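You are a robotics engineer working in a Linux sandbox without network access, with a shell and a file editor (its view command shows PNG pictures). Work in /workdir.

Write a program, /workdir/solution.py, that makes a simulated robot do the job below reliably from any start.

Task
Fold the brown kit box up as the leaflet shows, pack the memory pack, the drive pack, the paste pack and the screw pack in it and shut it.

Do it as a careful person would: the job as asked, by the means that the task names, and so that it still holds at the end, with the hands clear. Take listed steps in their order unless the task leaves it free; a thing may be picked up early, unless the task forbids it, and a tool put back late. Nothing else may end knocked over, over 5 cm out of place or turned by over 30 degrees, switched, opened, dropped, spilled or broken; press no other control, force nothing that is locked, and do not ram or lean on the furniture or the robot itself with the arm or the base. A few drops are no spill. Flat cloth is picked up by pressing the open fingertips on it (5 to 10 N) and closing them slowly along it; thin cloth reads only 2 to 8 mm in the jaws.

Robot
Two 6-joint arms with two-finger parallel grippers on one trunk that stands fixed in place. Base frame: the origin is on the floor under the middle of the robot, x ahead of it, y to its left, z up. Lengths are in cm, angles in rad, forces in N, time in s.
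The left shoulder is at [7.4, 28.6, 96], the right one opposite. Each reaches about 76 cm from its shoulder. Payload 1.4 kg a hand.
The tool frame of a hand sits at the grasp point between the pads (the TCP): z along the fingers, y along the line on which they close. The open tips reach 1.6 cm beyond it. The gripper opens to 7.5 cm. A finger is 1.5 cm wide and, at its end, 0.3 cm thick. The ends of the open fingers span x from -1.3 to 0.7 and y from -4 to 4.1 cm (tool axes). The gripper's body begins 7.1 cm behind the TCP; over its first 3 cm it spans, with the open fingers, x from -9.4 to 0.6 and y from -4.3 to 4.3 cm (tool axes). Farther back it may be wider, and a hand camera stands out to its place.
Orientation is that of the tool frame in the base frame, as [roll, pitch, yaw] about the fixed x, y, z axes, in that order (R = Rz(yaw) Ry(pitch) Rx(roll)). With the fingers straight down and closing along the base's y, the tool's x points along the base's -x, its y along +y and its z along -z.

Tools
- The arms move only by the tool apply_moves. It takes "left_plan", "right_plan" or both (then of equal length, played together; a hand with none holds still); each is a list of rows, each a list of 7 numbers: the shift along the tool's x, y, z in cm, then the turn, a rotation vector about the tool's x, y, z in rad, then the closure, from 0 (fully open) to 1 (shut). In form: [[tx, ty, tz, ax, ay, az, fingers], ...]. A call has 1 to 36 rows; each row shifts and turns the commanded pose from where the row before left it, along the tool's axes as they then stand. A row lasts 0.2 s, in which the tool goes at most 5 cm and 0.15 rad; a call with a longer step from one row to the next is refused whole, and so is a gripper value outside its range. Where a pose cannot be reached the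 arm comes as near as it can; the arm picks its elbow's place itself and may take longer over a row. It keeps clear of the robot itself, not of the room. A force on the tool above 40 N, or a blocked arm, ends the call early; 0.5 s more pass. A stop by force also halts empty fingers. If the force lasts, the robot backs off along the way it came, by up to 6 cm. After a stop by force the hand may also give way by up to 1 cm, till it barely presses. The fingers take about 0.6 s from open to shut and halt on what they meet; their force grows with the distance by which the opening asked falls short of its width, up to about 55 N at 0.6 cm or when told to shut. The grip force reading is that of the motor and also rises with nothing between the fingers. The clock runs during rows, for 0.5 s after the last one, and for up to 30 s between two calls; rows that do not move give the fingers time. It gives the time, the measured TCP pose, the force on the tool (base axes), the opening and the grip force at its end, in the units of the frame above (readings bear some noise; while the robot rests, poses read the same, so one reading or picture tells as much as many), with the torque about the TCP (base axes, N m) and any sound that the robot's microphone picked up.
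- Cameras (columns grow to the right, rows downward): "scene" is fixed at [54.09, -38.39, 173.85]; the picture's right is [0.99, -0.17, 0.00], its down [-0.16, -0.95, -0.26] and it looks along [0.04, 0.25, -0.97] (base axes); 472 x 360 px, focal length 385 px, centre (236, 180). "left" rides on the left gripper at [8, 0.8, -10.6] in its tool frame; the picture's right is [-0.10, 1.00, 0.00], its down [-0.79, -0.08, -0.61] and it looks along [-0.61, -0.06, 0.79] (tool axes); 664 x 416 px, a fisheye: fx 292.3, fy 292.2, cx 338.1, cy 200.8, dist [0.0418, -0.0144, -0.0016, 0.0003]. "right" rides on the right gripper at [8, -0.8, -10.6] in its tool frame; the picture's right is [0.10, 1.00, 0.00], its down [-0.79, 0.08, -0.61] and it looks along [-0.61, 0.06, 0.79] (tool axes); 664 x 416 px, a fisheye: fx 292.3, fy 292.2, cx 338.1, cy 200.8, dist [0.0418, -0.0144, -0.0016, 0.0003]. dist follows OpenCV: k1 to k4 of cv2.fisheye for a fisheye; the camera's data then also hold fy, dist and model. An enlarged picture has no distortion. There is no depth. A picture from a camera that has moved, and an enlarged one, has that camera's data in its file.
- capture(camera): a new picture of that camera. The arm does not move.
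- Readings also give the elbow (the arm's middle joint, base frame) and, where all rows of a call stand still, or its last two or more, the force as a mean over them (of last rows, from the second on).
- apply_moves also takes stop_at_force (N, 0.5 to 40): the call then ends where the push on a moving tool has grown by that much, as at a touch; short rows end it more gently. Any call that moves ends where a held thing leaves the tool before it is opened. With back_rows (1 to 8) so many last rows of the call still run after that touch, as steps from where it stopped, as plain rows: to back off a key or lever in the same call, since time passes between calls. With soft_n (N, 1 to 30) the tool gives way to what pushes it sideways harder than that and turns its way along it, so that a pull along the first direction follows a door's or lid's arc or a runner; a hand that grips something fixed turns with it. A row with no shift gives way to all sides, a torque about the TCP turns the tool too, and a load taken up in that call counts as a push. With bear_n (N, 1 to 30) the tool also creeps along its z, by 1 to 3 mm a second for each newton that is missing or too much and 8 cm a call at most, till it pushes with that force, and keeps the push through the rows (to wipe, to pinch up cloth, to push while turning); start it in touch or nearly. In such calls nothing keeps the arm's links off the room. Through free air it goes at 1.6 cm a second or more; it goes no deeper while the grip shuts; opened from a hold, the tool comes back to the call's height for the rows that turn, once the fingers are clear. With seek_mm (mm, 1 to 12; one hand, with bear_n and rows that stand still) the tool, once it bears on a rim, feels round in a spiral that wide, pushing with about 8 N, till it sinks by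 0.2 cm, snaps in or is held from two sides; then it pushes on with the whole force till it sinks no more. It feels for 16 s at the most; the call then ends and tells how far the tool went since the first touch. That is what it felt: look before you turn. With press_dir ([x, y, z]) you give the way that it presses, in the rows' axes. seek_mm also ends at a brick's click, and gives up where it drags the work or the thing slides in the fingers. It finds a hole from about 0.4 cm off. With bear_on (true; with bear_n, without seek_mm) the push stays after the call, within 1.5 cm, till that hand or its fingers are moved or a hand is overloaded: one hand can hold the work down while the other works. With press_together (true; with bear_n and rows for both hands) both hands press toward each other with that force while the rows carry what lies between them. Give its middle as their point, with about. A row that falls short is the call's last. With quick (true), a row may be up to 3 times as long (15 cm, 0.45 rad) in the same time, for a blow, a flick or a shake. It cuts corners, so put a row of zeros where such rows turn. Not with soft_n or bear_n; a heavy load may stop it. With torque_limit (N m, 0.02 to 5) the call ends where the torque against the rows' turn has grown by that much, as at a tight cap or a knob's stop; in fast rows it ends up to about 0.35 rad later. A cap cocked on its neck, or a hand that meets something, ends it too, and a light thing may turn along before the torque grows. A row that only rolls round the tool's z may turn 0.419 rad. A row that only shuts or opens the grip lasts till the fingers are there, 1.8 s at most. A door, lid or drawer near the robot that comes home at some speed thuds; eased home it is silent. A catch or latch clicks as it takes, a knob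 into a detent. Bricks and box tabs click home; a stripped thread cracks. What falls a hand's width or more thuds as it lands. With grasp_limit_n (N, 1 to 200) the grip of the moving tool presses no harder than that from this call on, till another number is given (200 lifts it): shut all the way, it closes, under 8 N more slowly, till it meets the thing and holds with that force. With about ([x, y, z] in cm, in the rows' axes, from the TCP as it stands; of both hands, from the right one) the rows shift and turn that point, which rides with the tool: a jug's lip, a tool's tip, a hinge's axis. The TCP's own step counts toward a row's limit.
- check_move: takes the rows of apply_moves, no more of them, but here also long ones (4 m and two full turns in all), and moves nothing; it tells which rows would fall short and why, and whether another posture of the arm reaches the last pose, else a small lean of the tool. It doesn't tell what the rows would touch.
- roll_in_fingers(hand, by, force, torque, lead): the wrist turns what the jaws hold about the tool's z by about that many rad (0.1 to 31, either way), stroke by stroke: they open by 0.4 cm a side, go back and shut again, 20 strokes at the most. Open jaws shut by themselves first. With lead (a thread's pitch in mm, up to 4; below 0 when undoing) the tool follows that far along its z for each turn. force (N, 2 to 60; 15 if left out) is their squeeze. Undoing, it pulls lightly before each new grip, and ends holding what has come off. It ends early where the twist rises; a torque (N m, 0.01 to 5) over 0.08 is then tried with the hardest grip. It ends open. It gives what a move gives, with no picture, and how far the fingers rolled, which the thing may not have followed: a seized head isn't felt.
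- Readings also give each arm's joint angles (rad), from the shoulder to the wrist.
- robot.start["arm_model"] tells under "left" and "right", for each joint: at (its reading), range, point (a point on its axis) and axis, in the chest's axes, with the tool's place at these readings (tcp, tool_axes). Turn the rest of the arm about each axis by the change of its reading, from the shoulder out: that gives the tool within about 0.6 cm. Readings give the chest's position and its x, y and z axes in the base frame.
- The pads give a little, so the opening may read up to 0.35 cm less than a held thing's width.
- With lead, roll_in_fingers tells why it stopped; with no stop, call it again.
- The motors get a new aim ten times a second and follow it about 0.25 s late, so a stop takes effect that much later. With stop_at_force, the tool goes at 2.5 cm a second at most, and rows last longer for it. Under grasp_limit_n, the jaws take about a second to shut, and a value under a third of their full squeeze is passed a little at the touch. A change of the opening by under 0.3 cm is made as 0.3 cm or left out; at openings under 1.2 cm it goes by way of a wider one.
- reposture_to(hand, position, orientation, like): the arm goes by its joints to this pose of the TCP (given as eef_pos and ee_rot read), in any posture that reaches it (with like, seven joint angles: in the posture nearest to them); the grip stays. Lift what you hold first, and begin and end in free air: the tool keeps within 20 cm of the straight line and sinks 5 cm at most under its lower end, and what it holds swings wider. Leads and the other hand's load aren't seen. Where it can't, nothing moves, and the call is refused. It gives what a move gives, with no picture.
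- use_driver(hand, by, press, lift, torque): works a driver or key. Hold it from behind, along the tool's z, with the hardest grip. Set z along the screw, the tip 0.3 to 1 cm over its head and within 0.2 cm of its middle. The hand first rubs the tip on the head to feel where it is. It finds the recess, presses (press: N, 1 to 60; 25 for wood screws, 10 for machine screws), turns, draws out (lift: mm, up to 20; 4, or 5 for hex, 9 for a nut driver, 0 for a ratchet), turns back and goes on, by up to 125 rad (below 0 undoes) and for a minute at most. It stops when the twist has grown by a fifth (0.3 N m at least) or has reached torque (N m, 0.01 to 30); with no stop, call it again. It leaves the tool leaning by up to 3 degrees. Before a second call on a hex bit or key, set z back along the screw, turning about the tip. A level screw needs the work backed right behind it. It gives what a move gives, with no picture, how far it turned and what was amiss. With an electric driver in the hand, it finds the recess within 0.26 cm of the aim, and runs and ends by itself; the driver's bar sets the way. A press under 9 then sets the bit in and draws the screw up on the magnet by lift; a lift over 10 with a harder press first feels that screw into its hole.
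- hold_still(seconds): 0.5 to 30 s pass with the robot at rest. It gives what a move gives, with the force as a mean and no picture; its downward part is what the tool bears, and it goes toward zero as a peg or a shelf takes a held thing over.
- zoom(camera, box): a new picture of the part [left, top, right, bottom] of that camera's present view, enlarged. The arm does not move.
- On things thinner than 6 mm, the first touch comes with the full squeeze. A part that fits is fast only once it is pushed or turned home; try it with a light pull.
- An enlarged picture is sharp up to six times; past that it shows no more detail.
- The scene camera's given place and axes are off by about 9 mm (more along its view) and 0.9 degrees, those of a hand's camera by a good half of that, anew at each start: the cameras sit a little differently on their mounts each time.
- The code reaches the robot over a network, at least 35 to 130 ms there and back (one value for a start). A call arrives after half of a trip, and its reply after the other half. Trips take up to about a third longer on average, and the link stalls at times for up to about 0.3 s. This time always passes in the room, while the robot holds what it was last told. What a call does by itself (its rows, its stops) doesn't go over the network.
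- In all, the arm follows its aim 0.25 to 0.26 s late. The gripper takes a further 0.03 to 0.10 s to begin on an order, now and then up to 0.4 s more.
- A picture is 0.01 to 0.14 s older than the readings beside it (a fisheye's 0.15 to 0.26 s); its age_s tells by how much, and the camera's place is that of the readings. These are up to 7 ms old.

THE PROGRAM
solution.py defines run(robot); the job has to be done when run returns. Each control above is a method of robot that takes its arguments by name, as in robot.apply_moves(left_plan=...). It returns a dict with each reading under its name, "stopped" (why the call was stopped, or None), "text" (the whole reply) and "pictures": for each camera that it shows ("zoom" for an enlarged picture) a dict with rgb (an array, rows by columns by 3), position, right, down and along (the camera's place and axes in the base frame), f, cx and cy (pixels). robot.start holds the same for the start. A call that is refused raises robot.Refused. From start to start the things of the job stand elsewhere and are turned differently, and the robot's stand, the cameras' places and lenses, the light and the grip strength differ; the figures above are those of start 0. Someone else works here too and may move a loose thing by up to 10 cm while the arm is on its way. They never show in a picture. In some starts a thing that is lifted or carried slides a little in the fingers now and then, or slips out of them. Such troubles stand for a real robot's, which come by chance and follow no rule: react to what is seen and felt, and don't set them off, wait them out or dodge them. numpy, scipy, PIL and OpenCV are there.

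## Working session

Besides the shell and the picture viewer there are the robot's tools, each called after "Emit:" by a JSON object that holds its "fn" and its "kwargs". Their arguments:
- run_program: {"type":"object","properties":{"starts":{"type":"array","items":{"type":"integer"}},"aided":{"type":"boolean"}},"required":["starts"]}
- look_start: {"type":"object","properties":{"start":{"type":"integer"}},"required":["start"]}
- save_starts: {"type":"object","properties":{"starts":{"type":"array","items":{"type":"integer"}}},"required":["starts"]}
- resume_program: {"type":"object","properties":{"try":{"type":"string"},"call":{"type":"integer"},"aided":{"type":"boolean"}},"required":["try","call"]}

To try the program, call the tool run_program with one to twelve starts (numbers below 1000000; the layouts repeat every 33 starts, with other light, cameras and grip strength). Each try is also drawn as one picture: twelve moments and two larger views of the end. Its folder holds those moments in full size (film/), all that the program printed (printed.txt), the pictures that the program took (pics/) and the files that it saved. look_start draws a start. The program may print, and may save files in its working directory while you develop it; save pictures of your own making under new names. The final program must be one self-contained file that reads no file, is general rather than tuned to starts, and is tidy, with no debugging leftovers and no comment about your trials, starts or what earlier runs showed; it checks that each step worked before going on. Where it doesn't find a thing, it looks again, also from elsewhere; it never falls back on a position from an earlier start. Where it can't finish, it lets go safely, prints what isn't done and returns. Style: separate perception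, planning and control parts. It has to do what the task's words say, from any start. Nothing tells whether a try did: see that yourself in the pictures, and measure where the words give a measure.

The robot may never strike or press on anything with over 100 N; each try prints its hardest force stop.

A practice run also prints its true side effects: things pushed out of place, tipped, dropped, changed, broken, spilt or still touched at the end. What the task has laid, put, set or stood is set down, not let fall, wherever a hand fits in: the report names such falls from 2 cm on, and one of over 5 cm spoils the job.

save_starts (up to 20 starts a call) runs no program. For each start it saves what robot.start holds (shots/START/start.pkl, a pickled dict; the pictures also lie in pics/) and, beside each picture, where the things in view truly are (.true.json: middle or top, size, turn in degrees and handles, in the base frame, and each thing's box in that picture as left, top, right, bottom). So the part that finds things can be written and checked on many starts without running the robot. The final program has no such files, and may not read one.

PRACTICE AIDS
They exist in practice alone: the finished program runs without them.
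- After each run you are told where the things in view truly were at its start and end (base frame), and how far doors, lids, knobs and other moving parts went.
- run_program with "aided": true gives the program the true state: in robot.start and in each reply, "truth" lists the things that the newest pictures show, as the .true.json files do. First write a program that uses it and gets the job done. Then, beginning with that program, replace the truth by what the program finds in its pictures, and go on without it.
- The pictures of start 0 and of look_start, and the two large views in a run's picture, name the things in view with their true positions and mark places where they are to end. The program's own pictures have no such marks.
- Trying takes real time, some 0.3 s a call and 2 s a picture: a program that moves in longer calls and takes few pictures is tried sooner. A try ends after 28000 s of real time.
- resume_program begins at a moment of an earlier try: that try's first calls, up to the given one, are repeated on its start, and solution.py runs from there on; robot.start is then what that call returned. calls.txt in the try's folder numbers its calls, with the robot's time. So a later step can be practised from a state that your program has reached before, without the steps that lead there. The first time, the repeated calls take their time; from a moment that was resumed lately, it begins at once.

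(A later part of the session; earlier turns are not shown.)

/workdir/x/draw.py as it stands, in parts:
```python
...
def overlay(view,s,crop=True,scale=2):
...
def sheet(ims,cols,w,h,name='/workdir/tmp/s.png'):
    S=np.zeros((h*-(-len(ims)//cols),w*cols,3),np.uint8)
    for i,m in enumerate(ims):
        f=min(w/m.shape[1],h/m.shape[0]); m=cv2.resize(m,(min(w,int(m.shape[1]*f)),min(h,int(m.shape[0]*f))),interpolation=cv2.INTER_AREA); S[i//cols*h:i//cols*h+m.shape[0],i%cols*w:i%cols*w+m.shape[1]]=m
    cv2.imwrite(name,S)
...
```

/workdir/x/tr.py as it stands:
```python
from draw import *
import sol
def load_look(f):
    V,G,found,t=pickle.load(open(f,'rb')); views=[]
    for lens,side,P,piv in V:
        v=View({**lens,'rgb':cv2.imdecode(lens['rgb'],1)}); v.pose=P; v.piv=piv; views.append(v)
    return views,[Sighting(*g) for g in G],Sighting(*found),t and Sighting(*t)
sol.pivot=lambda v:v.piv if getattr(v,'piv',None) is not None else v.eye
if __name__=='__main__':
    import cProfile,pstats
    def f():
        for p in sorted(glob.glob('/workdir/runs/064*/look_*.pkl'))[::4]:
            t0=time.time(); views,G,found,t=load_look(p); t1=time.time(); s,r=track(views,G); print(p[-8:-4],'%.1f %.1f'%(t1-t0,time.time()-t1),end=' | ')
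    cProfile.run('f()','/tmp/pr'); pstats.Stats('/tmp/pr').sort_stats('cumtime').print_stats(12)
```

```bash
cd /workdir; sed -n '/look458/,/look472/p' runs/066_start20/log.txt | cut -c1-170; sed -n '/t=1422/,/look796/p' runs/066_start20/log.txt | cut -c1-100 | head -9; sed -n '/t=1311/,/look760/p' runs/066_start4/log.txt | cut -c1-100 | grep -v "^#"; cat > x/v.py <<'E'
from tr import *
ims=[]
for a in sys.argv[2:]:
    f,=glob.glob('/workdir/runs/%s*/[lc]*_%04d.pkl'%(a.split(':')[0],int(a.split(':')[1]))); views,G,found,t=load_look(f)
    ims+=[overlay(v,found) for v in views]
sheet(ims,int(sys.argv[1]),400,330)
E
ls runs/066_start20/check_04* | tr '\n' ' '
```

```text
 look458 0.51 d -0.2,0.2,-0.1 [37.5,13.8,8] front=90 top=82 inner=97 lid=17 sideL=89 earL=90 heelL=87 sideR=90 earR=90 heelR=80 | ERR 
# state 458 call 458
move 30.0,10.0,-70.0 via 30.0,10.0,-70.0 pinch {'l': [9.0, 3.0]}
  . check462 50/133 d 0.1,-0.2,-0.1
  JUMP 465 apply_moves ['left_plan'] [37.4, 13.8, 74.4] 7.0 -> [31.2, 9.9, 74.3] -71.0
  . through m -0.1,0.1,-0.1 f 0.1,0.1,0.3 [31.2,9.9,-71] front=90 top=82 inner=97 sideL=89 earL=90 sideR=92 earR=90
 look472 0.49 d 0.0,-0.1,-0.5 [31.2,9.9,-71] front=90 top=82 inner=97 lid=18 sideL=89 earL=90 heelL=87 sideR=92 earR=90 heelR=64 | ERR 
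TASK shut the lid left cost 1.8 z 0.2,0.0,-1.0 hold 8.4,-5.9,-10.0 t=1422 real=2079
  . check764 45/101 d -0.1,0.1,2.3
  . hold m 0.2,-0.1,-0.5 f -0.2,-0.1,-9.4 [40.9,6.3,-40] back=15 lid=20 flap=64 heelL=86 wingL=93 he
  . near m 0.1,0.1,0.1 f 0.2,0.0,-0.4 [40.9,6.3,-40] back=15 lid=20 flap=64 heelL=86 wingL=93 heelR=
  . ~ m -0.0,0.0,0.1 f 0.0,-0.5,0.3 [40.9,6.3,-40] back=15 lid=20 flap=64 heelL=86 wingL=93 heelR=80
  . ~ m -0.1,0.1,0.1 f 0.0,-0.9,0.0 [40.7,6.3,-39] back=24 lid=41 flap=64 heelL=87 wingL=93 heelR=80
  . ~ m 0.1,0.2,0.3 f 0.4,-1.1,-1.9 [40.5,6.2,-38] back=43 lid=52 flap=64 heelL=87 wingL=93 heelR=85
  JUMP 771 apply_moves ['left_plan'] [40.5, 6.2, 74.2] -38.0 -> [39.6, 5.8, 74.1] -32.0
  . ~ m 0.1,0.5,0.6 f 0.8,-3.2,-6.7 [39.4,5.7,-31] back=46 lid=71 flap=64 heelL=87 wingL=93 heelR=93
TASK fold wingR to 166 right cost 2.3 z -0.7,0.4,-0.6 hold -3.5,16.0,-13.0 t=1311 real=1855
  . check677 29/60 d -0.0,0.1,0.2
  . under m 0.0,-0.2,-0.2 f 0.1,0.1,-0.0 [25.3,20.1,-70] 
  . hold m -0.1,-0.1,-0.3 f -0.0,0.2,-12.0 [25.5,20.3,-70 TILT14] wingR=14
  . ~ m 0.3,-0.2,-0.6 f -1.0,-1.0,5.8 [25.5,20.3,-70 TILT14] wingR=16
  . ~ m -0.0,-0.1,0.0 f -2.1,-0.2,4.5 [25.5,20.3,-70 TILT14] wingR=38
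  . ~ m -1.2,0.3,1.5 f -0.4,-0.3,2.2 [25.5,20.3,-70 TILT14] wingR=32
  . ~ m -0.5,0.0,0.7 f 0.6,0.4,0.0 [25.5,20.3,-70 TILT14] wingR=32
  . ~ m 0.1,-0.1,-0.7 f 0.5,-0.4,1.7 [25.5,20.3,-70 TILT14] wingR=32
  . ~ m 0.0,-0.1,-0.3 f 0.3,-0.2,0.5 [25.5,20.3,-70 TILT14] wingR=32
  . ~ m 0.1,-0.0,-0.3 f -0.0,0.1,0.4 [25.5,20.3,-70 TILT14] wingR=32
  . ~ m 0.2,0.1,-0.3 f -0.0,-0.2,1.0 [25.5,20.3,-70 TILT14] wingR=32
  . ~ m 0.2,-0.0,-0.2 f 0.3,-0.1,-0.1 [25.5,20.3,-70 TILT14] wingR=32
  . ~ m 0.1,-0.0,-0.6 f 1.2,-1.1,2.2 [25.5,20.3,-70 TILT14] wingR=32
  . ~ m 0.2,-0.1,0.0 f 0.5,-0.4,0.8 [25.5,20.3,-70 TILT14] wingR=32
  . over m 0.2,-0.0,0.1 f 0.5,-0.4,0.7 [25.5,20.3,-70 TILT14] wingR=32
  . away m 0.2,-0.2,-0.7 f 0.1,0.1,0.3 [25.5,20.3,-70 TILT14] wingR=32
  . through m 0.1,-0.2,-0.7 f 0.1,0.2,0.2 [25.2,20.2,-70] wingR=32
 look716 0.48 d 0.2,-0.1,0.1 [25.3,20.4,-69] front=90 top=81 inner=98 lid=15 sideL=89 earL=90 heelL=
TASK fold wingR to 166 right cost 1.4 z -0.4,0.6,-0.7 hold -3.5,19.0,-8.0 t=1376 real=1941
  . check720 25/69 d -0.1,0.2,0.1
  . hold m -0.2,-0.1,-0.3 f 0.3,0.2,-7.0 [25.6,20.5,-69 TILT13] wingR=32
  . near m 0.2,-0.1,-0.1 f -0.5,0.2,-0.2 [25.6,20.5,-69 TILT13] wingR=32
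  . ~ m -0.3,0.2,0.6 f -2.1,1.1,-1.3 [25.6,20.5,-69 TILT13] wingR=41
  . ~ m 0.3,0.2,-0.2 f -2.1,-0.2,-0.7 [25.6,20.5,-69 TILT13] wingR=39
  . ~ m 0.2,0.2,0.1 f -3.9,-0.3,-0.7 [25.6,20.5,-69 TILT13] wingR=56
  . ~ m -0.1,-0.1,0.0 f -4.9,0.0,-1.5 [25.6,20.5,-69 TILT13] wingR=76
  . ~ m -0.3,-0.3,-0.2 f -3.2,-0.2,-0.4 [25.6,20.5,-69 TILT13] wingR=92
  . ~ m -0.1,-0.1,-0.3 f -3.3,-0.1,0.3 [25.6,20.5,-69 TILT13] wingR=102
  . ~ m -0.5,-0.5,-0.4 f 0.5,-0.1,0.6 [25.6,20.5,-69 TILT13] wingR=56
  . ~ m 0.3,-0.0,-0.5 f 0.1,-0.7,1.4 [25.6,20.5,-69 TILT13] wingR=55
  . ~ m 0.1,0.1,0.1 f -0.7,0.0,-0.1 [25.6,20.5,-69 TILT13] wingR=55
  . ~ m 0.2,0.1,-0.1 f -0.8,0.4,-0.6 [25.6,20.5,-69 TILT13] wingR=51
  . over m 0.1,0.0,-0.1 f -0.5,0.2,-0.2 [25.6,20.5,-69 TILT13] wingR=51
  . away m 0.3,0.0,-0.4 f -0.3,0.2,-0.5 [25.6,20.5,-69 TILT13] wingR=51
  . through m 0.3,0.0,-0.3 f 0.0,-0.1,-0.1 [25.3,20.4,-70] wingR=51
 look760 0.47 d -0.0,-0.0,0.8 [25.3,20.4,-70] front=90 top=81 inner=98 lid=15 sideL=89 earL=90 heelL
runs/066_start20/check_0402.pkl runs/066_start20/check_0433.pkl runs/066_start20/check_0447.pkl runs/066_start20/check_0462.pkl runs/066_start20/check_0477.pkl 
```

```bash
cd /workdir; ls; wc -l src/*; cat m.sh; cat x/t1.py; cat lg.sh
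```

```text
b.sh
dev
lg.sh
m.sh
maps.py
maps2.py
mk.sh
pics
runs
sheet.py
shots
solution.py
src
start0
tmp
x
   118 src/10_geometry.py
   274 src/20_models.py
   446 src/30_perception.py
   218 src/40_planning.py
    64 src/42_viewing.py
   476 src/45_strokes.py
   135 src/47_moving.py
   132 src/48_packing.py
    76 src/49_tasks.py
   211 src/50_control.py
   140 src/55_skills.py
   157 src/57_looking.py
   168 src/60_job.py
  2615 total
#!/bin/bash
# build solution.py (and tmp/sol.py for offline import) from src/* plus extra dev files
cd /workdir; cat src/*.py "$@" > solution.py; cp solution.py tmp/sol.py; python3 -c "import sys;sys.path.insert(0,'tmp');import sol"
def run(robot):
    spy,job=begin(robot)
    def f():
        job.eyes.survey(); job.fold(); save_state('folded'); job.pack(); save_state('packed'); job.return_tray(); job.shut(); save_state('shut')
        for side in SIDES: job.rig.park(job.room,side)
        log('DONE',f't={spy.t:.0f} real={time.time()-spy.t0:.0f}')
    guarded(f)
#!/bin/bash
# lg.sh RUNDIR-PREFIX : short log
grep -h -v -E '^  \. |^# state|JUMP' /workdir/runs/$1*/log.txt | sed -E 's/front=(89|90) top=[0-9]+ inner=[0-9]+/T/; s/ \| ERR $//; s/ d [-0-9.,]+ \[/ [/; s/side/s/g; s/heel/h/g; s/ear([LR])/e\1/g; s/wing/w/g; s/ real=[0-9]+//' | sed -E "s/ (sL|eL|hL|sR|eR|hR)=(8[4-9]|9[0-4])//g; s/^ look([0-9]+) / \1 /; s/ cost / c/" | grep -v -E "^    |^  File|^Trace" | cut -c1-${W:-170}
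```

```bash
cd /workdir; cat src/10_geometry* src/20_models*
```

```text
"""Folds the brown kit box, packs the four packs in it and shuts it.

Parts: geometry, models (arm, hand, box), perception, planning, control, the job.
Lengths are in cm, forces in N; the card's fold angles are in degrees, other angles in rad unless said.
"""
import copy
import itertools
import re
from collections import Counter, namedtuple
from contextlib import suppress

import cv2
import numpy as np
from scipy import ndimage
from scipy.optimize import least_squares
from scipy.spatial import cKDTree
from scipy.spatial.transform import Rotation

# ======================================================================== geometry

rad = np.radians
UP = np.array([0, 0, 1.0])


def norm(v):
    return np.linalg.norm(v, axis=-1)


def unit(v):
    v = np.asarray(v, float)
    return v / np.maximum(norm(v), 1e-9)[..., None]


def wrap(a):
    return (a + np.pi) % (2 * np.pi) - np.pi


def turn(vec):
    return Rotation.from_rotvec(np.array(vec, float)).as_matrix()


def turn_vec(R):
    return Rotation.from_matrix(np.array(R)).as_rotvec()


def about(axis, angle):
    i, j = (axis + 1) % 3, (axis + 2) % 3
    R = np.zeros(np.shape(angle) + (3, 3))
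    R[..., axis, axis] = 1
    R[..., i, i] = R[..., j, j] = np.cos(angle)
    R[..., j, i] = np.sin(angle)
    R[..., i, j] = -R[..., j, i]
    return R


def rx(angle):
    return about(0, angle)


def ry(angle):
    return about(1, angle)


def rz(angle):
    return about(2, angle)


def pose(p=(0, 0, 0), R=np.eye(3)):
    T = np.zeros(np.broadcast_shapes(np.shape(p)[:-1], np.shape(R)[:-2]) + (4, 4))
    T[..., :3, :3], T[..., :3, 3], T[..., 3, 3] = R, p, 1
    return T


def rotate(R, v):
    """Turns one vector by each rotation."""
    return (R[..., :3, :3] @ np.asarray(v, float)[..., None])[..., 0]


def spot(T, v):
    """Places one point by each pose."""
    return rotate(T, v) + T[..., :3, 3]


def apply(T, points):
    """Places a whole set of points by each pose."""
    return np.asarray(points, float) @ np.swapaxes(T[..., :3, :3], -1, -2) + T[..., None, :3, 3]


def inv(T):
    R = np.swapaxes(T[..., :3, :3], -1, -2)
    return pose(-rotate(R, T[..., :3, 3]), R)


def blend(A, B, s):
    return pose(A[:3, 3] + s * (B[:3, 3] - A[:3, 3]), A[:3, :3] @ turn(s * turn_vec(A[:3, :3].T @ B[:3, :3])))


def gap(A, B):
    """Distance and angle between poses."""
    cos = ((A[..., :3, :3] * B[..., :3, :3]).sum((-1, -2)) - 1) / 2
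    return norm(A[..., :3, 3] - B[..., :3, 3]), np.arccos(np.clip(cos, -1, 1))


def heading(T):
    return np.arctan2(T[..., 1, 0], T[..., 0, 0])


def inside(polygon, points):
    a, b = polygon, np.roll(polygon, -1, 0)
    x, y = points[..., 0, None], points[..., 1, None]
    rise = np.where(a[:, 1] == b[:, 1], 1, b[:, 1] - a[:, 1])
    crossed = ((a[:, 1] > y) != (b[:, 1] > y)) & (x < (b[:, 0] - a[:, 0]) * (y - a[:, 1]) / rise + a[:, 0])
    return crossed.sum(-1) % 2 == 1


def block_distance(outside):
    """Distance to a block from how far a point lies outside it along each axis; below zero inside."""
    return norm(np.maximum(outside, 0)) + np.minimum(outside.max(-1), 0)


# ======================================================================== models: the arm

SIDES = ("left", "right")
OTHER = {"left": "right", "right": "left"}
MIRROR = {"left": -1, "right": 1}
UPPER, FORE, FORE_BEND = 26.4, np.hypot(24.5, 6.0), np.arctan2(6.0, 24.5)
WRIST, HAND, HAND_SIDE, SHOULDER_OUT = 7.4, 16.63, 4.4, 2.0
TOOL_AXES = np.array([[0, 0, 1.0], [0, 1, 0], [-1, 0, 0]])
Q_LOW = np.array([-2.583, -1.536, 0.035, -1.536, 0.035, -2.059])
Q_HIGH = np.array([3.019, 2.059, 3.054, 1.536, 3.107, 2.059])
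STIFFNESS = np.array([80, 80, 80, 10, 10, 10.0])
FRICTION = np.array([0.0048, 0.015, 0.008, 0.007, 0.007, 0.0078])
SAG = np.array([0, 0.001, 0.0015, 0.0045, 0.002, 0])
PLAY = np.array([0.003, 0.001, 0, 0, 0.001, 0])
CARRIED = np.triu(np.ones((6, 6)))[:, 1:] * [1.4, 1.0, 0.47, 0.4, 0.7]
BODY_FRONT = 17.0


def arm_base(side):
    return np.array([6.0, -30.0 * MIRROR[side], 96.0])


def arm_chain(side, q):
    """Joint points, joint axes and tool pose at the joint angles q."""
    m = MIRROR[side]
    R1 = rz(m * q[..., 0])
    R3 = R1 @ ry(q[..., 1] + q[..., 2] - np.pi / 2)
    R4 = R3 @ ry(q[..., 3])
    R6 = R4 @ rz(-m * (q[..., 4] - np.pi / 2)) @ rx(m * q[..., 5])
    shoulder = arm_base(side) + R1[..., 0] * SHOULDER_OUT
    elbow = shoulder + (R1 @ ry(q[..., 1]))[..., 2] * UPPER
    pitch = elbow + R3 @ [24.5, 0, 6.0]
    wrist = pitch + R4[..., 0] * WRIST
    tool = pose(wrist + R6 @ [HAND, 0, -HAND_SIDE], R6 @ TOOL_AXES)
    points = np.stack([0 * shoulder + arm_base(side), shoulder, elbow, pitch, wrist, wrist], -2)
    axes = np.stack([m * R1[..., 2], R1[..., 1], R1[..., 1], R1[..., 1], -m * R4[..., 2], m * R6[..., 0]], -2)
    return points, axes, tool


def forward(side, q):
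    return arm_chain(side, q)[2]


def inverse(side, T):
    """Joint angles for tool poses, and how much farther the arm could stretch."""
    m = MIRROR[side]
    X, Y, Z = T[..., :3, 0], T[..., :3, 1], T[..., :3, 2]
    w = T[..., :3, 3] - HAND * Z - HAND_SIDE * X - arm_base(side)
    yaw = np.arctan2(w[..., 1], w[..., 0])
    c, s = np.cos(yaw), np.sin(yaw)
    pitch = wrap(np.arctan2(-Z[..., 2], c * Z[..., 0] + s * Z[..., 1]) - 1.2) + 1.2
    x, y, z = (c * v[..., 1] - s * v[..., 0] for v in (X, Y, Z))
    r = np.hypot(w[..., 0], w[..., 1]) - SHOULDER_OUT - WRIST * np.cos(pitch)
    h = w[..., 2] + WRIST * np.sin(pitch)
    d = np.hypot(r, h)
    bend = np.arccos(np.clip((d * d - UPPER ** 2 - FORE ** 2) / (2 * UPPER * FORE), -1, 1))
    q2 = np.arctan2(r, h) - np.arctan2(FORE * np.sin(bend), UPPER + FORE * np.cos(bend))
    q3 = bend + FORE_BEND
    q5 = np.pi / 2 - m * np.arcsin(np.clip(z, -1, 1))
    return np.stack([m * yaw, q2, q3, pitch + np.pi / 2 - q2 - q3, q5, m * np.arctan2(x, y)], -1), UPPER + FORE - d


def weight_torques(side, q):
    points, axes, T = arm_chain(side, q)
    wrist, along = points[..., 4:5, :], T[..., None, :3, 2]
    centres = np.concatenate([(points[..., 1:4, :] + points[..., 2:5, :]) / 2, wrist + 2 * along, wrist + 8 * along], -2)
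    lever = CARRIED @ centres - CARRIED.sum(1)[:, None] * points
    return 0.0981 * (axes[..., 1] * lever[..., 0] - axes[..., 0] * lever[..., 1])


def levers(side, q, at):
    """Joint torque, in N m, for each newton exerted at a point of the tool."""
    points, axes, T = arm_chain(side, q)
    return np.cross(axes, spot(T, at)[..., None, :] - points) / 100


def lead(side, q, way):
    """How far the soft joints must be told to go beyond q to exert the way's force."""
    return (levers(side, q, way.at) * way.force[..., None, :]).sum(-1) / STIFFNESS


def strain(side, q, way):
    """That lead as a share of what the robot bears before it takes the arm for blocked."""
    beyond = lead(side, q, way)
    far, angle = gap(forward(side, q), forward(side, q + beyond))
    return np.max([far / 11.3, angle / 0.32, np.abs(beyond).max(-1) / 0.2], 0)


class ArmModel:
    """An arm with its errors: six joint zeros, the base's shift, and the camera's shift and turn on its mount."""

    def __init__(self, side):
        self.side = side
        self.errors = np.zeros(15)

    def solve(self, T):
        q, stretch = inverse(self.side, pose(-self.errors[6:9]) @ T)
        return q - self.errors[:6] - SAG * weight_torques(self.side, q), stretch

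    def joints_for(self, T):
        return self.solve(T)[0]

    def pose_at(self, q, errors=None):
        errors = self.errors if errors is None else errors
        return pose(errors[6:9]) @ forward(self.side, q + errors[:6] + SAG * weight_torques(self.side, q))


# ======================================================================== models: the hand

OPEN, TIP = 7.5, 1.6
HAND_BLOCKS = np.array([[[-9.4, -4.4, -8.3], [0.6, 4.4, -5.9]],
                        [[-7.3, -2.9, -19.5], [-1.5, 2.9, -8.3]],
                        [[-9.7, -2.0, -10.5], [-7.0, 2.0, -8.3]],
                        [[-1.5, -0.8, -13.2], [7.5, 0.8, -11.8]],
                        [[7.3, -2.0, -13.0], [9.7, 2.0, -10.4]]])
BLADE_Z = [-5.9, -5.2, -3.7, -1.7, 0.3, TIP]
BLADE_BACK = [-9.2, -9.2, -5.7, -3.5, -1.6, -0.4]
BLADE_THICK = [2.3, 2.3, 1.6, 1.0, 0.6, 0.25]
# Rows of x, y, z and the finger (-1, 0 or 1) that the point rides on; for the balls also a radius.
HAND_CORNERS = np.array(
    [[b[i, 0], b[j, 1], b[k, 2], 0] for b in HAND_BLOCKS for i in (0, 1) for j in (0, 1) for k in (0, 1)]
    + [[x, f * thick, z, f] for z, back, thick in zip(BLADE_Z[:-1], BLADE_BACK, BLADE_THICK)
       for x in (back, 0.55) for f in (-1, 1)])
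HAND_BALLS = np.array(
    [[x, f * y, z, f, r] for f in (-1, 1) for x, y, z, r in (
        (-0.1, 0.2, 1.0, 0.7), (-0.9, 0.4, -0.6, 1.4), (-1.8, 0.6, -2.8, 2.3),
        (-1.1, 1.1, -5.2, 2.0), (-4.5, 1.1, -4.8, 2.1), (-7.8, 1.1, -5.6, 1.9))]
    + [[x, y, -7.1, 0, 2.2] for x in (-7.9, -4.4, -0.9) for y in (-2.9, 0, 2.9)]
    + [[-4.4, 0, z, 0, 3.3] for z in (-10.5, -13.5)] + [[x, 0, -12.5, 0, 1.5] for x in (0.5, 3, 5.5)]
    + [[-8.3, 0, -9.4, 0, 2.4], [8.5, 0, -11.7, 0, 2.6]])
LINK_SHARES = np.array([np.eye(6)[a] * (1 - s) + np.eye(6)[a - 1] * s
                        for a, count in ((4, 3), (3, 7), (2, 4)) for s in np.arange(count) / count])
BALL_RADII = np.r_[HAND_BALLS[:, 4], [4.4] * 3, [4.8] * 7, [5.2] * 4]
# The robot's own guard keeps the arms farther apart than their true sizes ask.
GUARD_RADII = BALL_RADII + np.r_[[0.4] * 12, 2.6, 0.5, 2.6, 1, 0, 1, [0.4] * 10, [2] * 14]
KEY_BALLS = [2, 8, 12, 14, 18, 20, 21, 24, 27, 28, 30, 32, 34]


def on_hand(rows, width):
    """Tool-frame places of the hand's points at this opening."""
    return rows[:, :3] + np.asarray(width, float)[..., None, None] * rows[:, 3:4] * [0, 0.5, 0]


def hand_clearance(tool, width, points, blades=True):
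    """Rough distance from each point to the hand at each pose; below zero inside it."""
    p = apply(inv(tool), points)
    best = np.min([block_distance(np.maximum(low - p, p - high)) for low, high in HAND_BLOCKS], 0)
    if blades:
        x, y, z = p[..., 0], np.abs(p[..., 1]) - np.asarray(width)[..., None] / 2, p[..., 2]
        outside = np.stack([np.maximum(x - 0.5, 0.72 * (np.interp(z, BLADE_Z, BLADE_BACK) - x)),
                            np.maximum(-y, y - np.interp(z, BLADE_Z, BLADE_THICK)),
                            np.maximum(z - TIP, BLADE_Z[0] - z)], -1)
        best = np.minimum(best, block_distance(outside))
    return best


# ======================================================================== models: the box

TABLE, CARD = 74.0, 0.28
Panel = namedtuple("Panel", "parent hinge out outline")
Panel.__doc__ = "A panel of the flat blank: a point of its crease, the way out from the crease, and its outline."


def make_panels():
    """The blank in the box frame: u to the right, v toward the lid, the origin under the floor's middle."""
    def both(half):
        return np.array(half + [(-u, v) for u, v in half[::-1]])

    panels = {
        "floor": Panel(None, None, None, both([(9.15, -6.16), (9.15, 6.16)])),
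        "front": Panel("floor", (0, -6.16), (0, -1), both([(9.3, -11.1), (9.3, -6.7), (9.15, -6.16)])),
        "top": Panel("front", (0, -10.96), (0, -1), both([(8.87, -11.64), (8.87, -10.96)])),
        "inner": Panel("top", (0, -11.64), (0, -1), both(
            [(3.2, -16.31), (3.45, -16.6), (6.6, -16.6), (6.85, -16.31), (8.57, -16.31), (8.85, -11.64)])),
        "back": Panel("floor", (0, 6.16), (0, 1), both([(9.15, 6.16), (9.15, 10.95)])),
        "lid": Panel("back", (0, 10.95), (0, 1), both([(8.76, 10.95), (8.76, 22.24)])),
        "flap": Panel("lid", (0, 22.24), (0, 1), both([(8.18, 22.24), (7.0, 26.14)]))}
    for s, end in ((-1, "L"), (1, "R")):
        def this(outline):
            return np.array(outline)[::s] * [s, 1]

        panels["side" + end] = Panel("floor", (s * 9.15, 0), (s, 0), this(
            [(9.15, -5.85), (13.93, -5.85), (13.93, 5.85), (9.15, 5.85)]))
        panels["ear" + end] = Panel("side" + end, (s * 11.6, -5.82), (0, -1), this(
            [(9.42, -11.88), (12.7, -11.88), (13.72, -9.85), (13.72, -5.82), (9.42, -5.82)]))
        panels["heel" + end] = Panel("side" + end, (s * 11.6, 5.82), (0, 1), this(
            [(9.42, 5.82), (13.7, 5.82), (13.7, 9.32), (12.7, 11.28), (9.42, 11.28)]))
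        panels["wing" + end] = Panel("lid", (s * 8.76, 17.9), (s, 0), this(
            [(8.76, 11.5), (9.4, 11.65), (10.15, 12.13), (11.0, 13.0), (11.85, 14.3), (12.65, 15.9),
             (12.65, 19.95), (8.76, 21.54)]))
    return panels


PANELS = make_panels()
NAMES = list(PANELS)
HINGES = NAMES[1:]
WALLS, EARS, WINGS = ("sideL", "sideR"), ("earL", "earR", "heelL", "heelR"), ("wingL", "wingR")
FLAT = dict.fromkeys(HINGES, 0.0)
TUCKED = {"front": 90, "top": 80, "inner": 98, "sideL": 90, "sideR": 90, "earL": 90, "earR": 90}
SHUT = {"back": 90, "lid": 90, "flap": 90, "wingL": 90, "wingR": 90, "heelL": 90, "heelR": 90}


def crease(name):
    """The crease's frame on the flat blank: x out along the panel, y along the crease, z up."""
    panel = PANELS[name]
    return pose([*panel.hinge, 0], rz(np.arctan2(panel.out[1], panel.out[0])))


CREASES = {name: (crease(name), inv(crease(name))) for name in HINGES}


def frames(angles):
    """For each panel, the pose that takes its points of the flat blank (z = 0 mid-card) to the box frame.

    With "tipped" among the angles, the lid lies flat on the table in place of the floor.
    """
    F = {"floor": pose([0, 0, CARD / 2])}
    for name in HINGES:
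        to, back = CREASES[name]
        F[name] = F[PANELS[name].parent] @ to @ pose(R=ry(-rad(angles.get(name, 0)))) @ back
    level = F["floor"] @ inv(F["lid"]) if "tipped" in angles else np.eye(4)
    return {name: level @ T for name, T in F.items()}


def family(name):
    return [name] + [member for child in HINGES if PANELS[child].parent == name for member in family(child)]


def panel_points(name):
    outline = PANELS[name].outline
    rim = [np.linspace(a, b, int(np.ceil(norm(b - a) / 0.7)), endpoint=False)
           for a, b in zip(outline, np.roll(outline, -1, 0))]
    low, high = outline.min(0), outline.max(0)
    grid = np.mgrid[low[0] + 0.7:high[0]:1.4, low[1] + 0.6:high[1]:1.4].reshape(2, -1).T
    flat = np.vstack(rim + [grid[inside(outline, grid)]])
    return np.c_[flat, np.zeros(len(flat))]


PANEL_POINTS = {name: panel_points(name) for name in NAMES}


def card_points(angles, names=NAMES):
    F = frames(angles)
    return np.vstack([np.zeros((0, 3))] + [apply(F[name], PANEL_POINTS[name]) for name in names])


def standing(angles, skip=()):
    """Points of the card that stand above the table, in the box frame."""
    points = card_points(angles, [name for name in NAMES if name not in skip])
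    return points[points[:, 2] > 0.55]


# ======================================================================== models: the packs

PACKS = {"screw": np.array([5.0, 3.4, 1.8]), "paste": np.array([8.0, 2.8, 1.8]),
         "memory": np.array([8.5, 4.2, 1.7]), "drive": np.array([9.8, 4.0, 1.7])}
TRAY, TRAY_FLOOR = np.array([14.0, 29.0, 1.2]), 0.4


def block_points(size, step=1.0):
    """Points on the top and the sides of a block about its middle."""
    axes = [np.linspace(-side / 2, side / 2, int(side / step) + 2) for side in size]
    points = np.stack(np.meshgrid(*axes), -1).reshape(-1, 3)
    return points[(np.abs(points[:, :2]) == size[:2] / 2).any(1) | (points[:, 2] == size[2] / 2)]


def tray_rim():
    points = block_points(TRAY, 1.2)
    return points[(np.abs(points[:, :2]) == TRAY[:2] / 2).any(1)] + TRAY[2] / 2 * UP


TRAY_RIM = tray_rim()
```

```bash
cd /workdir; cat src/40_planning* src/42_viewing*
```

```text
# ======================================================================== planning: room for the arms

Way = namedtuple("Way", "pose width force at", defaults=(OPEN, np.zeros(3), np.array([0, 0, TIP])))
Way.__doc__ = "A stop on a hand's way: pose, opening, the force to exert and its point in the tool frame."


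def stacked(ways):
    """One Way of arrays from a list of stops, which become its last index."""
    return Way(*(np.stack(part, np.ndim(ways[0].width)) for part in zip(*ways)))


def picked(ways, index):
    return Way(*(part[index] for part in ways))


def placed(T, way):
    return way._replace(pose=T @ way.pose, force=rotate(T, way.force))


def shifted(way, shift):
    return way._replace(pose=pose(shift) @ way.pose)


def unloaded(way):
    return way._replace(force=0 * way.force)


def touch(R, at, place, width, force=(0, 0, 0)):
    """The stop at which the tool's point `at` lies on `place`."""
    T = pose(np.asarray(place, float) - rotate(R, at), R)
    zero = np.zeros(T.shape[:-2] + (3,))
    return Way(T, zero[..., 0] + width, zero + force, zero + at)


def pointing(pitch=90, bearing=0, roll=0):
    """Fingers `pitch` degrees below the level toward `bearing`; at roll 0 the camera is underneath."""
    return rz(rad(bearing)) @ ry(rad(pitch)) @ TOOL_AXES @ rz(rad(roll))


def joint_slack(q):
    return np.minimum(np.minimum(q - Q_LOW, Q_HIGH - q).min(-1), 2.95 - q[..., 2])


def body_slack(side, q, width):
    corners = apply(forward(side, q), on_hand(HAND_CORNERS, width))
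    return np.where(np.abs(corners[..., 1]) < 47, corners[..., 0], 99).min(-1) - BODY_FRONT


def slack(arm, way):
    """Least margin, about in rad, of the joints to their ends and of the hand to the robot's body."""
    q, stretch = arm.solve(way.pose)
    told = q + lead(arm.side, q, way)
    return np.min([0.15 * stretch, joint_slack(q), joint_slack(told), 0.3 * (told[..., 2] - FORE_BEND),
                   0.08 + 0.1 * body_slack(arm.side, q, way.width), 0.08 + 0.1 * body_slack(arm.side, told, way.width),
                   0.08 + 4 * (0.25 - np.abs(told - q).max(-1))], 0)


def balls(arm, q, width):
    """Centres of the balls that cover the whole arm."""
    points, _, T = arm_chain(arm.side, q + arm.errors[:6])
    return np.concatenate([apply(T, on_hand(HAND_BALLS, width)), LINK_SHARES @ points], -2) + arm.errors[6:9]


def stop_balls(arm, way):
    """The balls where the arm stands at these stops and where it is told to go."""
    q = arm.joints_for(way.pose)
    return np.stack([balls(arm, q, way.width), balls(arm, q + lead(arm.side, q, way), way.width)], -3)


def apart(a, b, chosen=slice(None)):
    """The least distance of each posture of one arm from all the postures of the other."""
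    radii = GUARD_RADII[chosen].astype(np.float32)
    a, b = a[..., chosen, :].astype(np.float32), b[..., chosen, :].astype(np.float32).reshape(-1, 3)
    squares = (a * a).sum(-1)[..., None] + (b * b).sum(-1) - 2 * (a.reshape(-1, 3) @ b.T).reshape(*a.shape[:-1], len(b))
    return ((np.sqrt(np.maximum(squares, 0)) - np.resize(radii, len(b))).min(-1) - radii).min(-1)


def distance_from(mask):
    return CELL * (ndimage.distance_transform_edt(~mask) - ndimage.distance_transform_edt(mask))


def on_grid(layer, points):
    cells = (points[..., :2] - GRID[0, 0, :2]) / CELL
    return ndimage.map_coordinates(layer, np.moveaxis(cells, -1, 0), order=1, mode="nearest")


class Room:
    """Where the box is, how it is or may be folded, and what else the hands have to keep clear of."""

    def __init__(self):
        self.box, self.angles, self.maybe = None, dict(FLAT), []
        self.table = self.taken = self.tray = self.free = self.inland = None
        self.packs, self.packed = {}, {}
        self.things = self.fixed = np.zeros((0, 3))

    def pack_pose(self, name):
        return self.box @ self.packed[name] if name in self.packed else self.packs[name]

    def on_tray(self):
        return [name for name, T in self.packs.items() if (np.abs(spot(inv(self.tray), T[:3, 3])[:2]) < TRAY[:2] / 2).all()]

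    def take_stock(self, skip=()):
        """Gathers everything but the box and what is in it."""
        blocks = [(T, block_points(PACKS[name], 1.4)) for name, T in self.packs.items() if name not in skip]
        blocks += [(self.tray, TRAY_RIM)] * ("tray" not in skip)
        self.things, covered = np.vstack([self.fixed] + [apply(T, points) for T, points in blocks]), self.taken
        for T, points in blocks:
            covered = covered | (np.abs(apply(inv(T), GRID)[..., :2]) < points[:, :2].max(0)).all(-1)
        self.free, self.inland = distance_from(covered), distance_from(~self.table)

    def footing(self, boxes):
        """How far the box at each pose keeps from other things, and its floor from the table's edge."""
        return np.minimum(on_grid(self.free, apply(boxes, card_points(self.angles)[::3])).min(-1),
                          on_grid(self.inland, apply(boxes, PANEL_POINTS["floor"][::4])).min(-1) - 0.5)

    def card(self):
        if self.box is None:
            return np.zeros((0, 3))
        return apply(self.box, np.vstack([standing(angles) for angles in [self.angles, *self.maybe]]))

    def margin(self, arm, q, width):
        """How far the arm keeps from the table and from things that are no part of the job."""
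        T = arm.pose_at(q)
        least = apply(T, on_hand(HAND_CORNERS, width))[..., 2].min(-1) - TABLE + 0.5
        centres = balls(arm, q, width)
        low, high = centres.reshape(-1, 3).min(0) - 7, centres.reshape(-1, 3).max(0) + 7
        near = self.things[((self.things > low) & (self.things < high)).all(1)]
        if len(near):
            squares = (centres * centres).sum(-1)[..., None] + (near * near).sum(-1) - 2 * centres @ near.T
            least = np.minimum(least, (np.sqrt(np.maximum(squares.min(-1), 0)) - BALL_RADII).min(-1))
        return least


def card_margin(way, card):
    return hand_clearance(way.pose, way.width, card).min(-1, initial=9)


def park_way(side, width=OPEN):
    return touch(pointing(80, -20 * MIRROR[side]), [0, 0, TIP], [30, -38 * MIRROR[side], TABLE + 19], width)


def find_route(arm, other, room, start, goal, width):
    """Joint angles through which the arm gets from start to goal without touching anything, or None."""
    card, load = room.card(), arm.load
    around = load is not None and cKDTree(np.vstack([card, room.things]))
    rival = np.vstack([balls(other, other.q, other.width)[None], stop_balls(other, other.goal)])
    ends = arm.pose_at(np.array([start, goal]))
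    wanted = np.array([0.15, 1.0, 2.5, 1.5, 1.5, 2.0, 1.5])

    def margins(q):
        T = arm.pose_at(q)
        tips = apply(T, [[0, -width / 2, TIP], [0, width / 2, TIP]])[..., 2].min(-1) - TABLE
        near = card_margin(Way(T, width), card)
        if load is not None:
            tips = np.minimum(tips, apply(T, load)[..., 2].min(-1) - TABLE)
            near = np.minimum(near, around.query(apply(T, load))[0].min(-1))
        return T, np.stack([joint_slack(q) + 0.1, body_slack(arm.side, q, width), tips, near,
                            room.margin(arm, q, width), apart(balls(arm, q, width), rival),
                            10 * (q[:, 2] - FORE_BEND - 0.1)], -1)

    at_ends = margins(np.array([start, goal]))[1]
    if at_ends[1, 5] < -0.5:
        return None

    def free(*stops):
        q = np.vstack([np.linspace(a, b, int(np.abs(b - a) @ [50, 50, 40, 25, 20, 10] / 2.5) + 3)
                       for a, b in zip(stops, stops[1:])])
        for part in np.array_split(q, len(q) // 24 + 1):
            T, have = margins(part)
            far, angle = gap(T[:, None], ends)
            need = np.minimum(wanted, (at_ends + wanted * ((far + 8 * angle) / 12 - 0.15)[..., None]).min(1))
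            if (have < need).any():
                return False
        return True

    def exits(q, T):
        found = [[q]]
        for shift in (4 * UP, -5 * T[:3, 2], 9 * UP, -11 * T[:3, 2], 6 * UP - 6 * T[:3, 2]):
            out, stretch = arm.solve(pose(np.outer([0.5, 1], shift)) @ T)
            if stretch.min() > 0 and free(q, *out):
                found.append([q, *out])
        return found

    if free(start, goal):
        return [goal]
    outs, ins = exits(start, ends[0]), exits(goal, ends[1])
    for out, into in sorted(itertools.product(outs, ins), key=lambda pair: len(pair[0]) + len(pair[1])):
        if free(out[-1], into[-1]):
            return out[1:] + into[::-1]
    return grow_route(arm.side, outs, ins, free)


def grow_route(side, outs, ins, free):
    """Grows two trees of free joint moves until they meet, then cuts the corners."""
    random = np.random.default_rng(0)
    trees, weights = [outs, ins], np.array([5, 5, 4, 2.5, 2, 1])
    for count in range(500):
        R = pointing(random.uniform(35, 100), random.uniform(-60, 60), random.uniform(-100, 100))
        place = [random.uniform(24, 55), MIRROR[side] * random.uniform(-50, 15), TABLE + random.uniform(8, 32)]
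        target, stretch = inverse(side, pose(place, R))
        if stretch < 0 or joint_slack(target) < 0.05:
            continue
        here, there = trees[count % 2], trees[1 - count % 2]
        branch = min(here, key=lambda b: norm((b[-1] - target) * weights))
        step = branch[-1] + (target - branch[-1]) * min(1, 2.5 / norm((branch[-1] - target) * weights))
        if not free(branch[-1], step):
            continue
        here.append(branch + [step])
        for meet in sorted(there, key=lambda b: norm((b[-1] - step) * weights))[:2]:
            if free(step, meet[-1]):
                path = (here[-1] + meet[::-1])[::-1 if count % 2 else 1]
                for i in range(len(path) - 2, 0, -1):
                    if free(path[i - 1], path[i + 1]):
                        del path[i]
                return path[1:]
    return None


# ======================================================================== planning: where to look from

CAMERA = np.array([8, 0, -10.6])
Viewpoints = namedtuple("Viewpoints", "ways q share")


def in_sight(tools, points):
    """Whether the hand's camera sees each point past the open fingers."""
    x, y, z = np.moveaxis(unit(apply(inv(tools), points) - CAMERA), -1, 0)
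    down = np.arctan2(-x, z)
    beside = np.abs(y) * CAMERA[0] / np.maximum(-x, 1e-6)
    hidden = (down > rad(31)) & (beside > 2.4) & (beside < 6.5) | (down > rad(54)) & (beside < 8)
    return ~hidden & (down > rad(1)) & (down < rad(68)) & (np.abs(y) < 0.8)


def viewpoints(arm, room, points, heights, clear=3.0):
    """Stops from which the arm's camera looks at these points, with the share of them that it sees."""
    turned, centre = pointing(*TURNS[TURNS[:, 0] > 50].T), (points.min(0) + points.max(0)) / 2
    sights = unit([[-0.4, aside, 1] for aside in (0, -0.45, 0.45)])
    R, sight, height = (np.array(part) for part in zip(*itertools.product(turned, sights, heights)))
    ray = rotate(R, sight)
    eyes = centre + ray * ((TABLE + height - centre[2]) / np.minimum(ray[:, 2], -0.1))[:, None]
    ways = touch(R, CAMERA, eyes, OPEN)
    keep = (ray[:, 2] < -0.6) & reachable(arm.side, ways.pose)
    ways = picked(ways, keep)
    lowest = apply(ways.pose, on_hand(HAND_CORNERS, OPEN))[..., 2].min(1)
    ways = picked(ways, (slack(arm, ways) > 0.12) & (lowest > points[:, 2].max() + clear + 2))
    q = arm.joints_for(ways.pose)
    share = in_sight(ways.pose, points[::len(points) // 80 + 1]).mean(1)
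    keep = thinned(np.argsort(-share), 260)
    keep = keep[[room.margin(arm, q[k:k + 1], OPEN)[0] > clear for k in keep]]
    return Viewpoints(picked(ways, keep), q[keep], share[keep])


def varied_viewpoints(arm, room, count):
    """Stops for looking at the flat blank in postures that differ as much as may be."""
    found = viewpoints(arm, room, apply(room.box, card_points(room.angles)), (22, 31), 5.0)
    good = np.flatnonzero(found.share > 0.45)
    postures, chosen = found.q[good] * [1.5, 1, 1, 1.3, 1.5, 0.7], []
    for _ in range(min(count, len(good))):
        others = postures[chosen] if chosen else postures.mean(0)[None]
        chosen.append((norm(postures[:, None] - others).min(1) * found.share[good] ** 0.5).argmax())
    return [picked(found.ways, good[k]) for k in sorted(chosen, key=lambda k: postures[k, 5])]


def paired_viewpoints(rig, room, points, variant=0):
    """Stops from which both hands see the points at once; each variant gives others."""
    found, cost = {}, {}
    for side in SIDES:
        found[side] = own = viewpoints(rig[side], room, points, (30 + 3 * (variant % 2), 36))
        aside = MIRROR[side] * (own.ways.pose[:, 1, 3] - points[:, 1].mean())
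        cost[side] = (4 * (1 - own.share) + 0.03 * norm(spot(own.ways.pose, CAMERA) - points.mean(0))
                      + 0.15 * np.abs(own.q - rig[side].q).max(1) + 0.05 * np.maximum(0, aside + 6)
                      + bool(variant) * np.random.default_rng(variant).random(len(own.q)))
    best = {side: thinned(np.argsort(cost[side]), 40) for side in SIDES}
    if not all(len(best[side]) for side in SIDES):
        return {side: picked(found[side].ways, best[side][0]) for side in SIDES if len(best[side])}
    left, right = (balls(rig[side], found[side].q[best[side]], OPEN) for side in SIDES)
    between = np.array([apart(right, one) for one in left])
    total = cost["left"][best["left"], None] + cost["right"][best["right"]] + np.maximum(0, 5 - between) * np.where(between < 2, 9, 0.1)
    pair = np.unravel_index(total.argmin(), total.shape)
    return {side: picked(found[side].ways, best[side][k]) for side, k in zip(SIDES, pair)}
```

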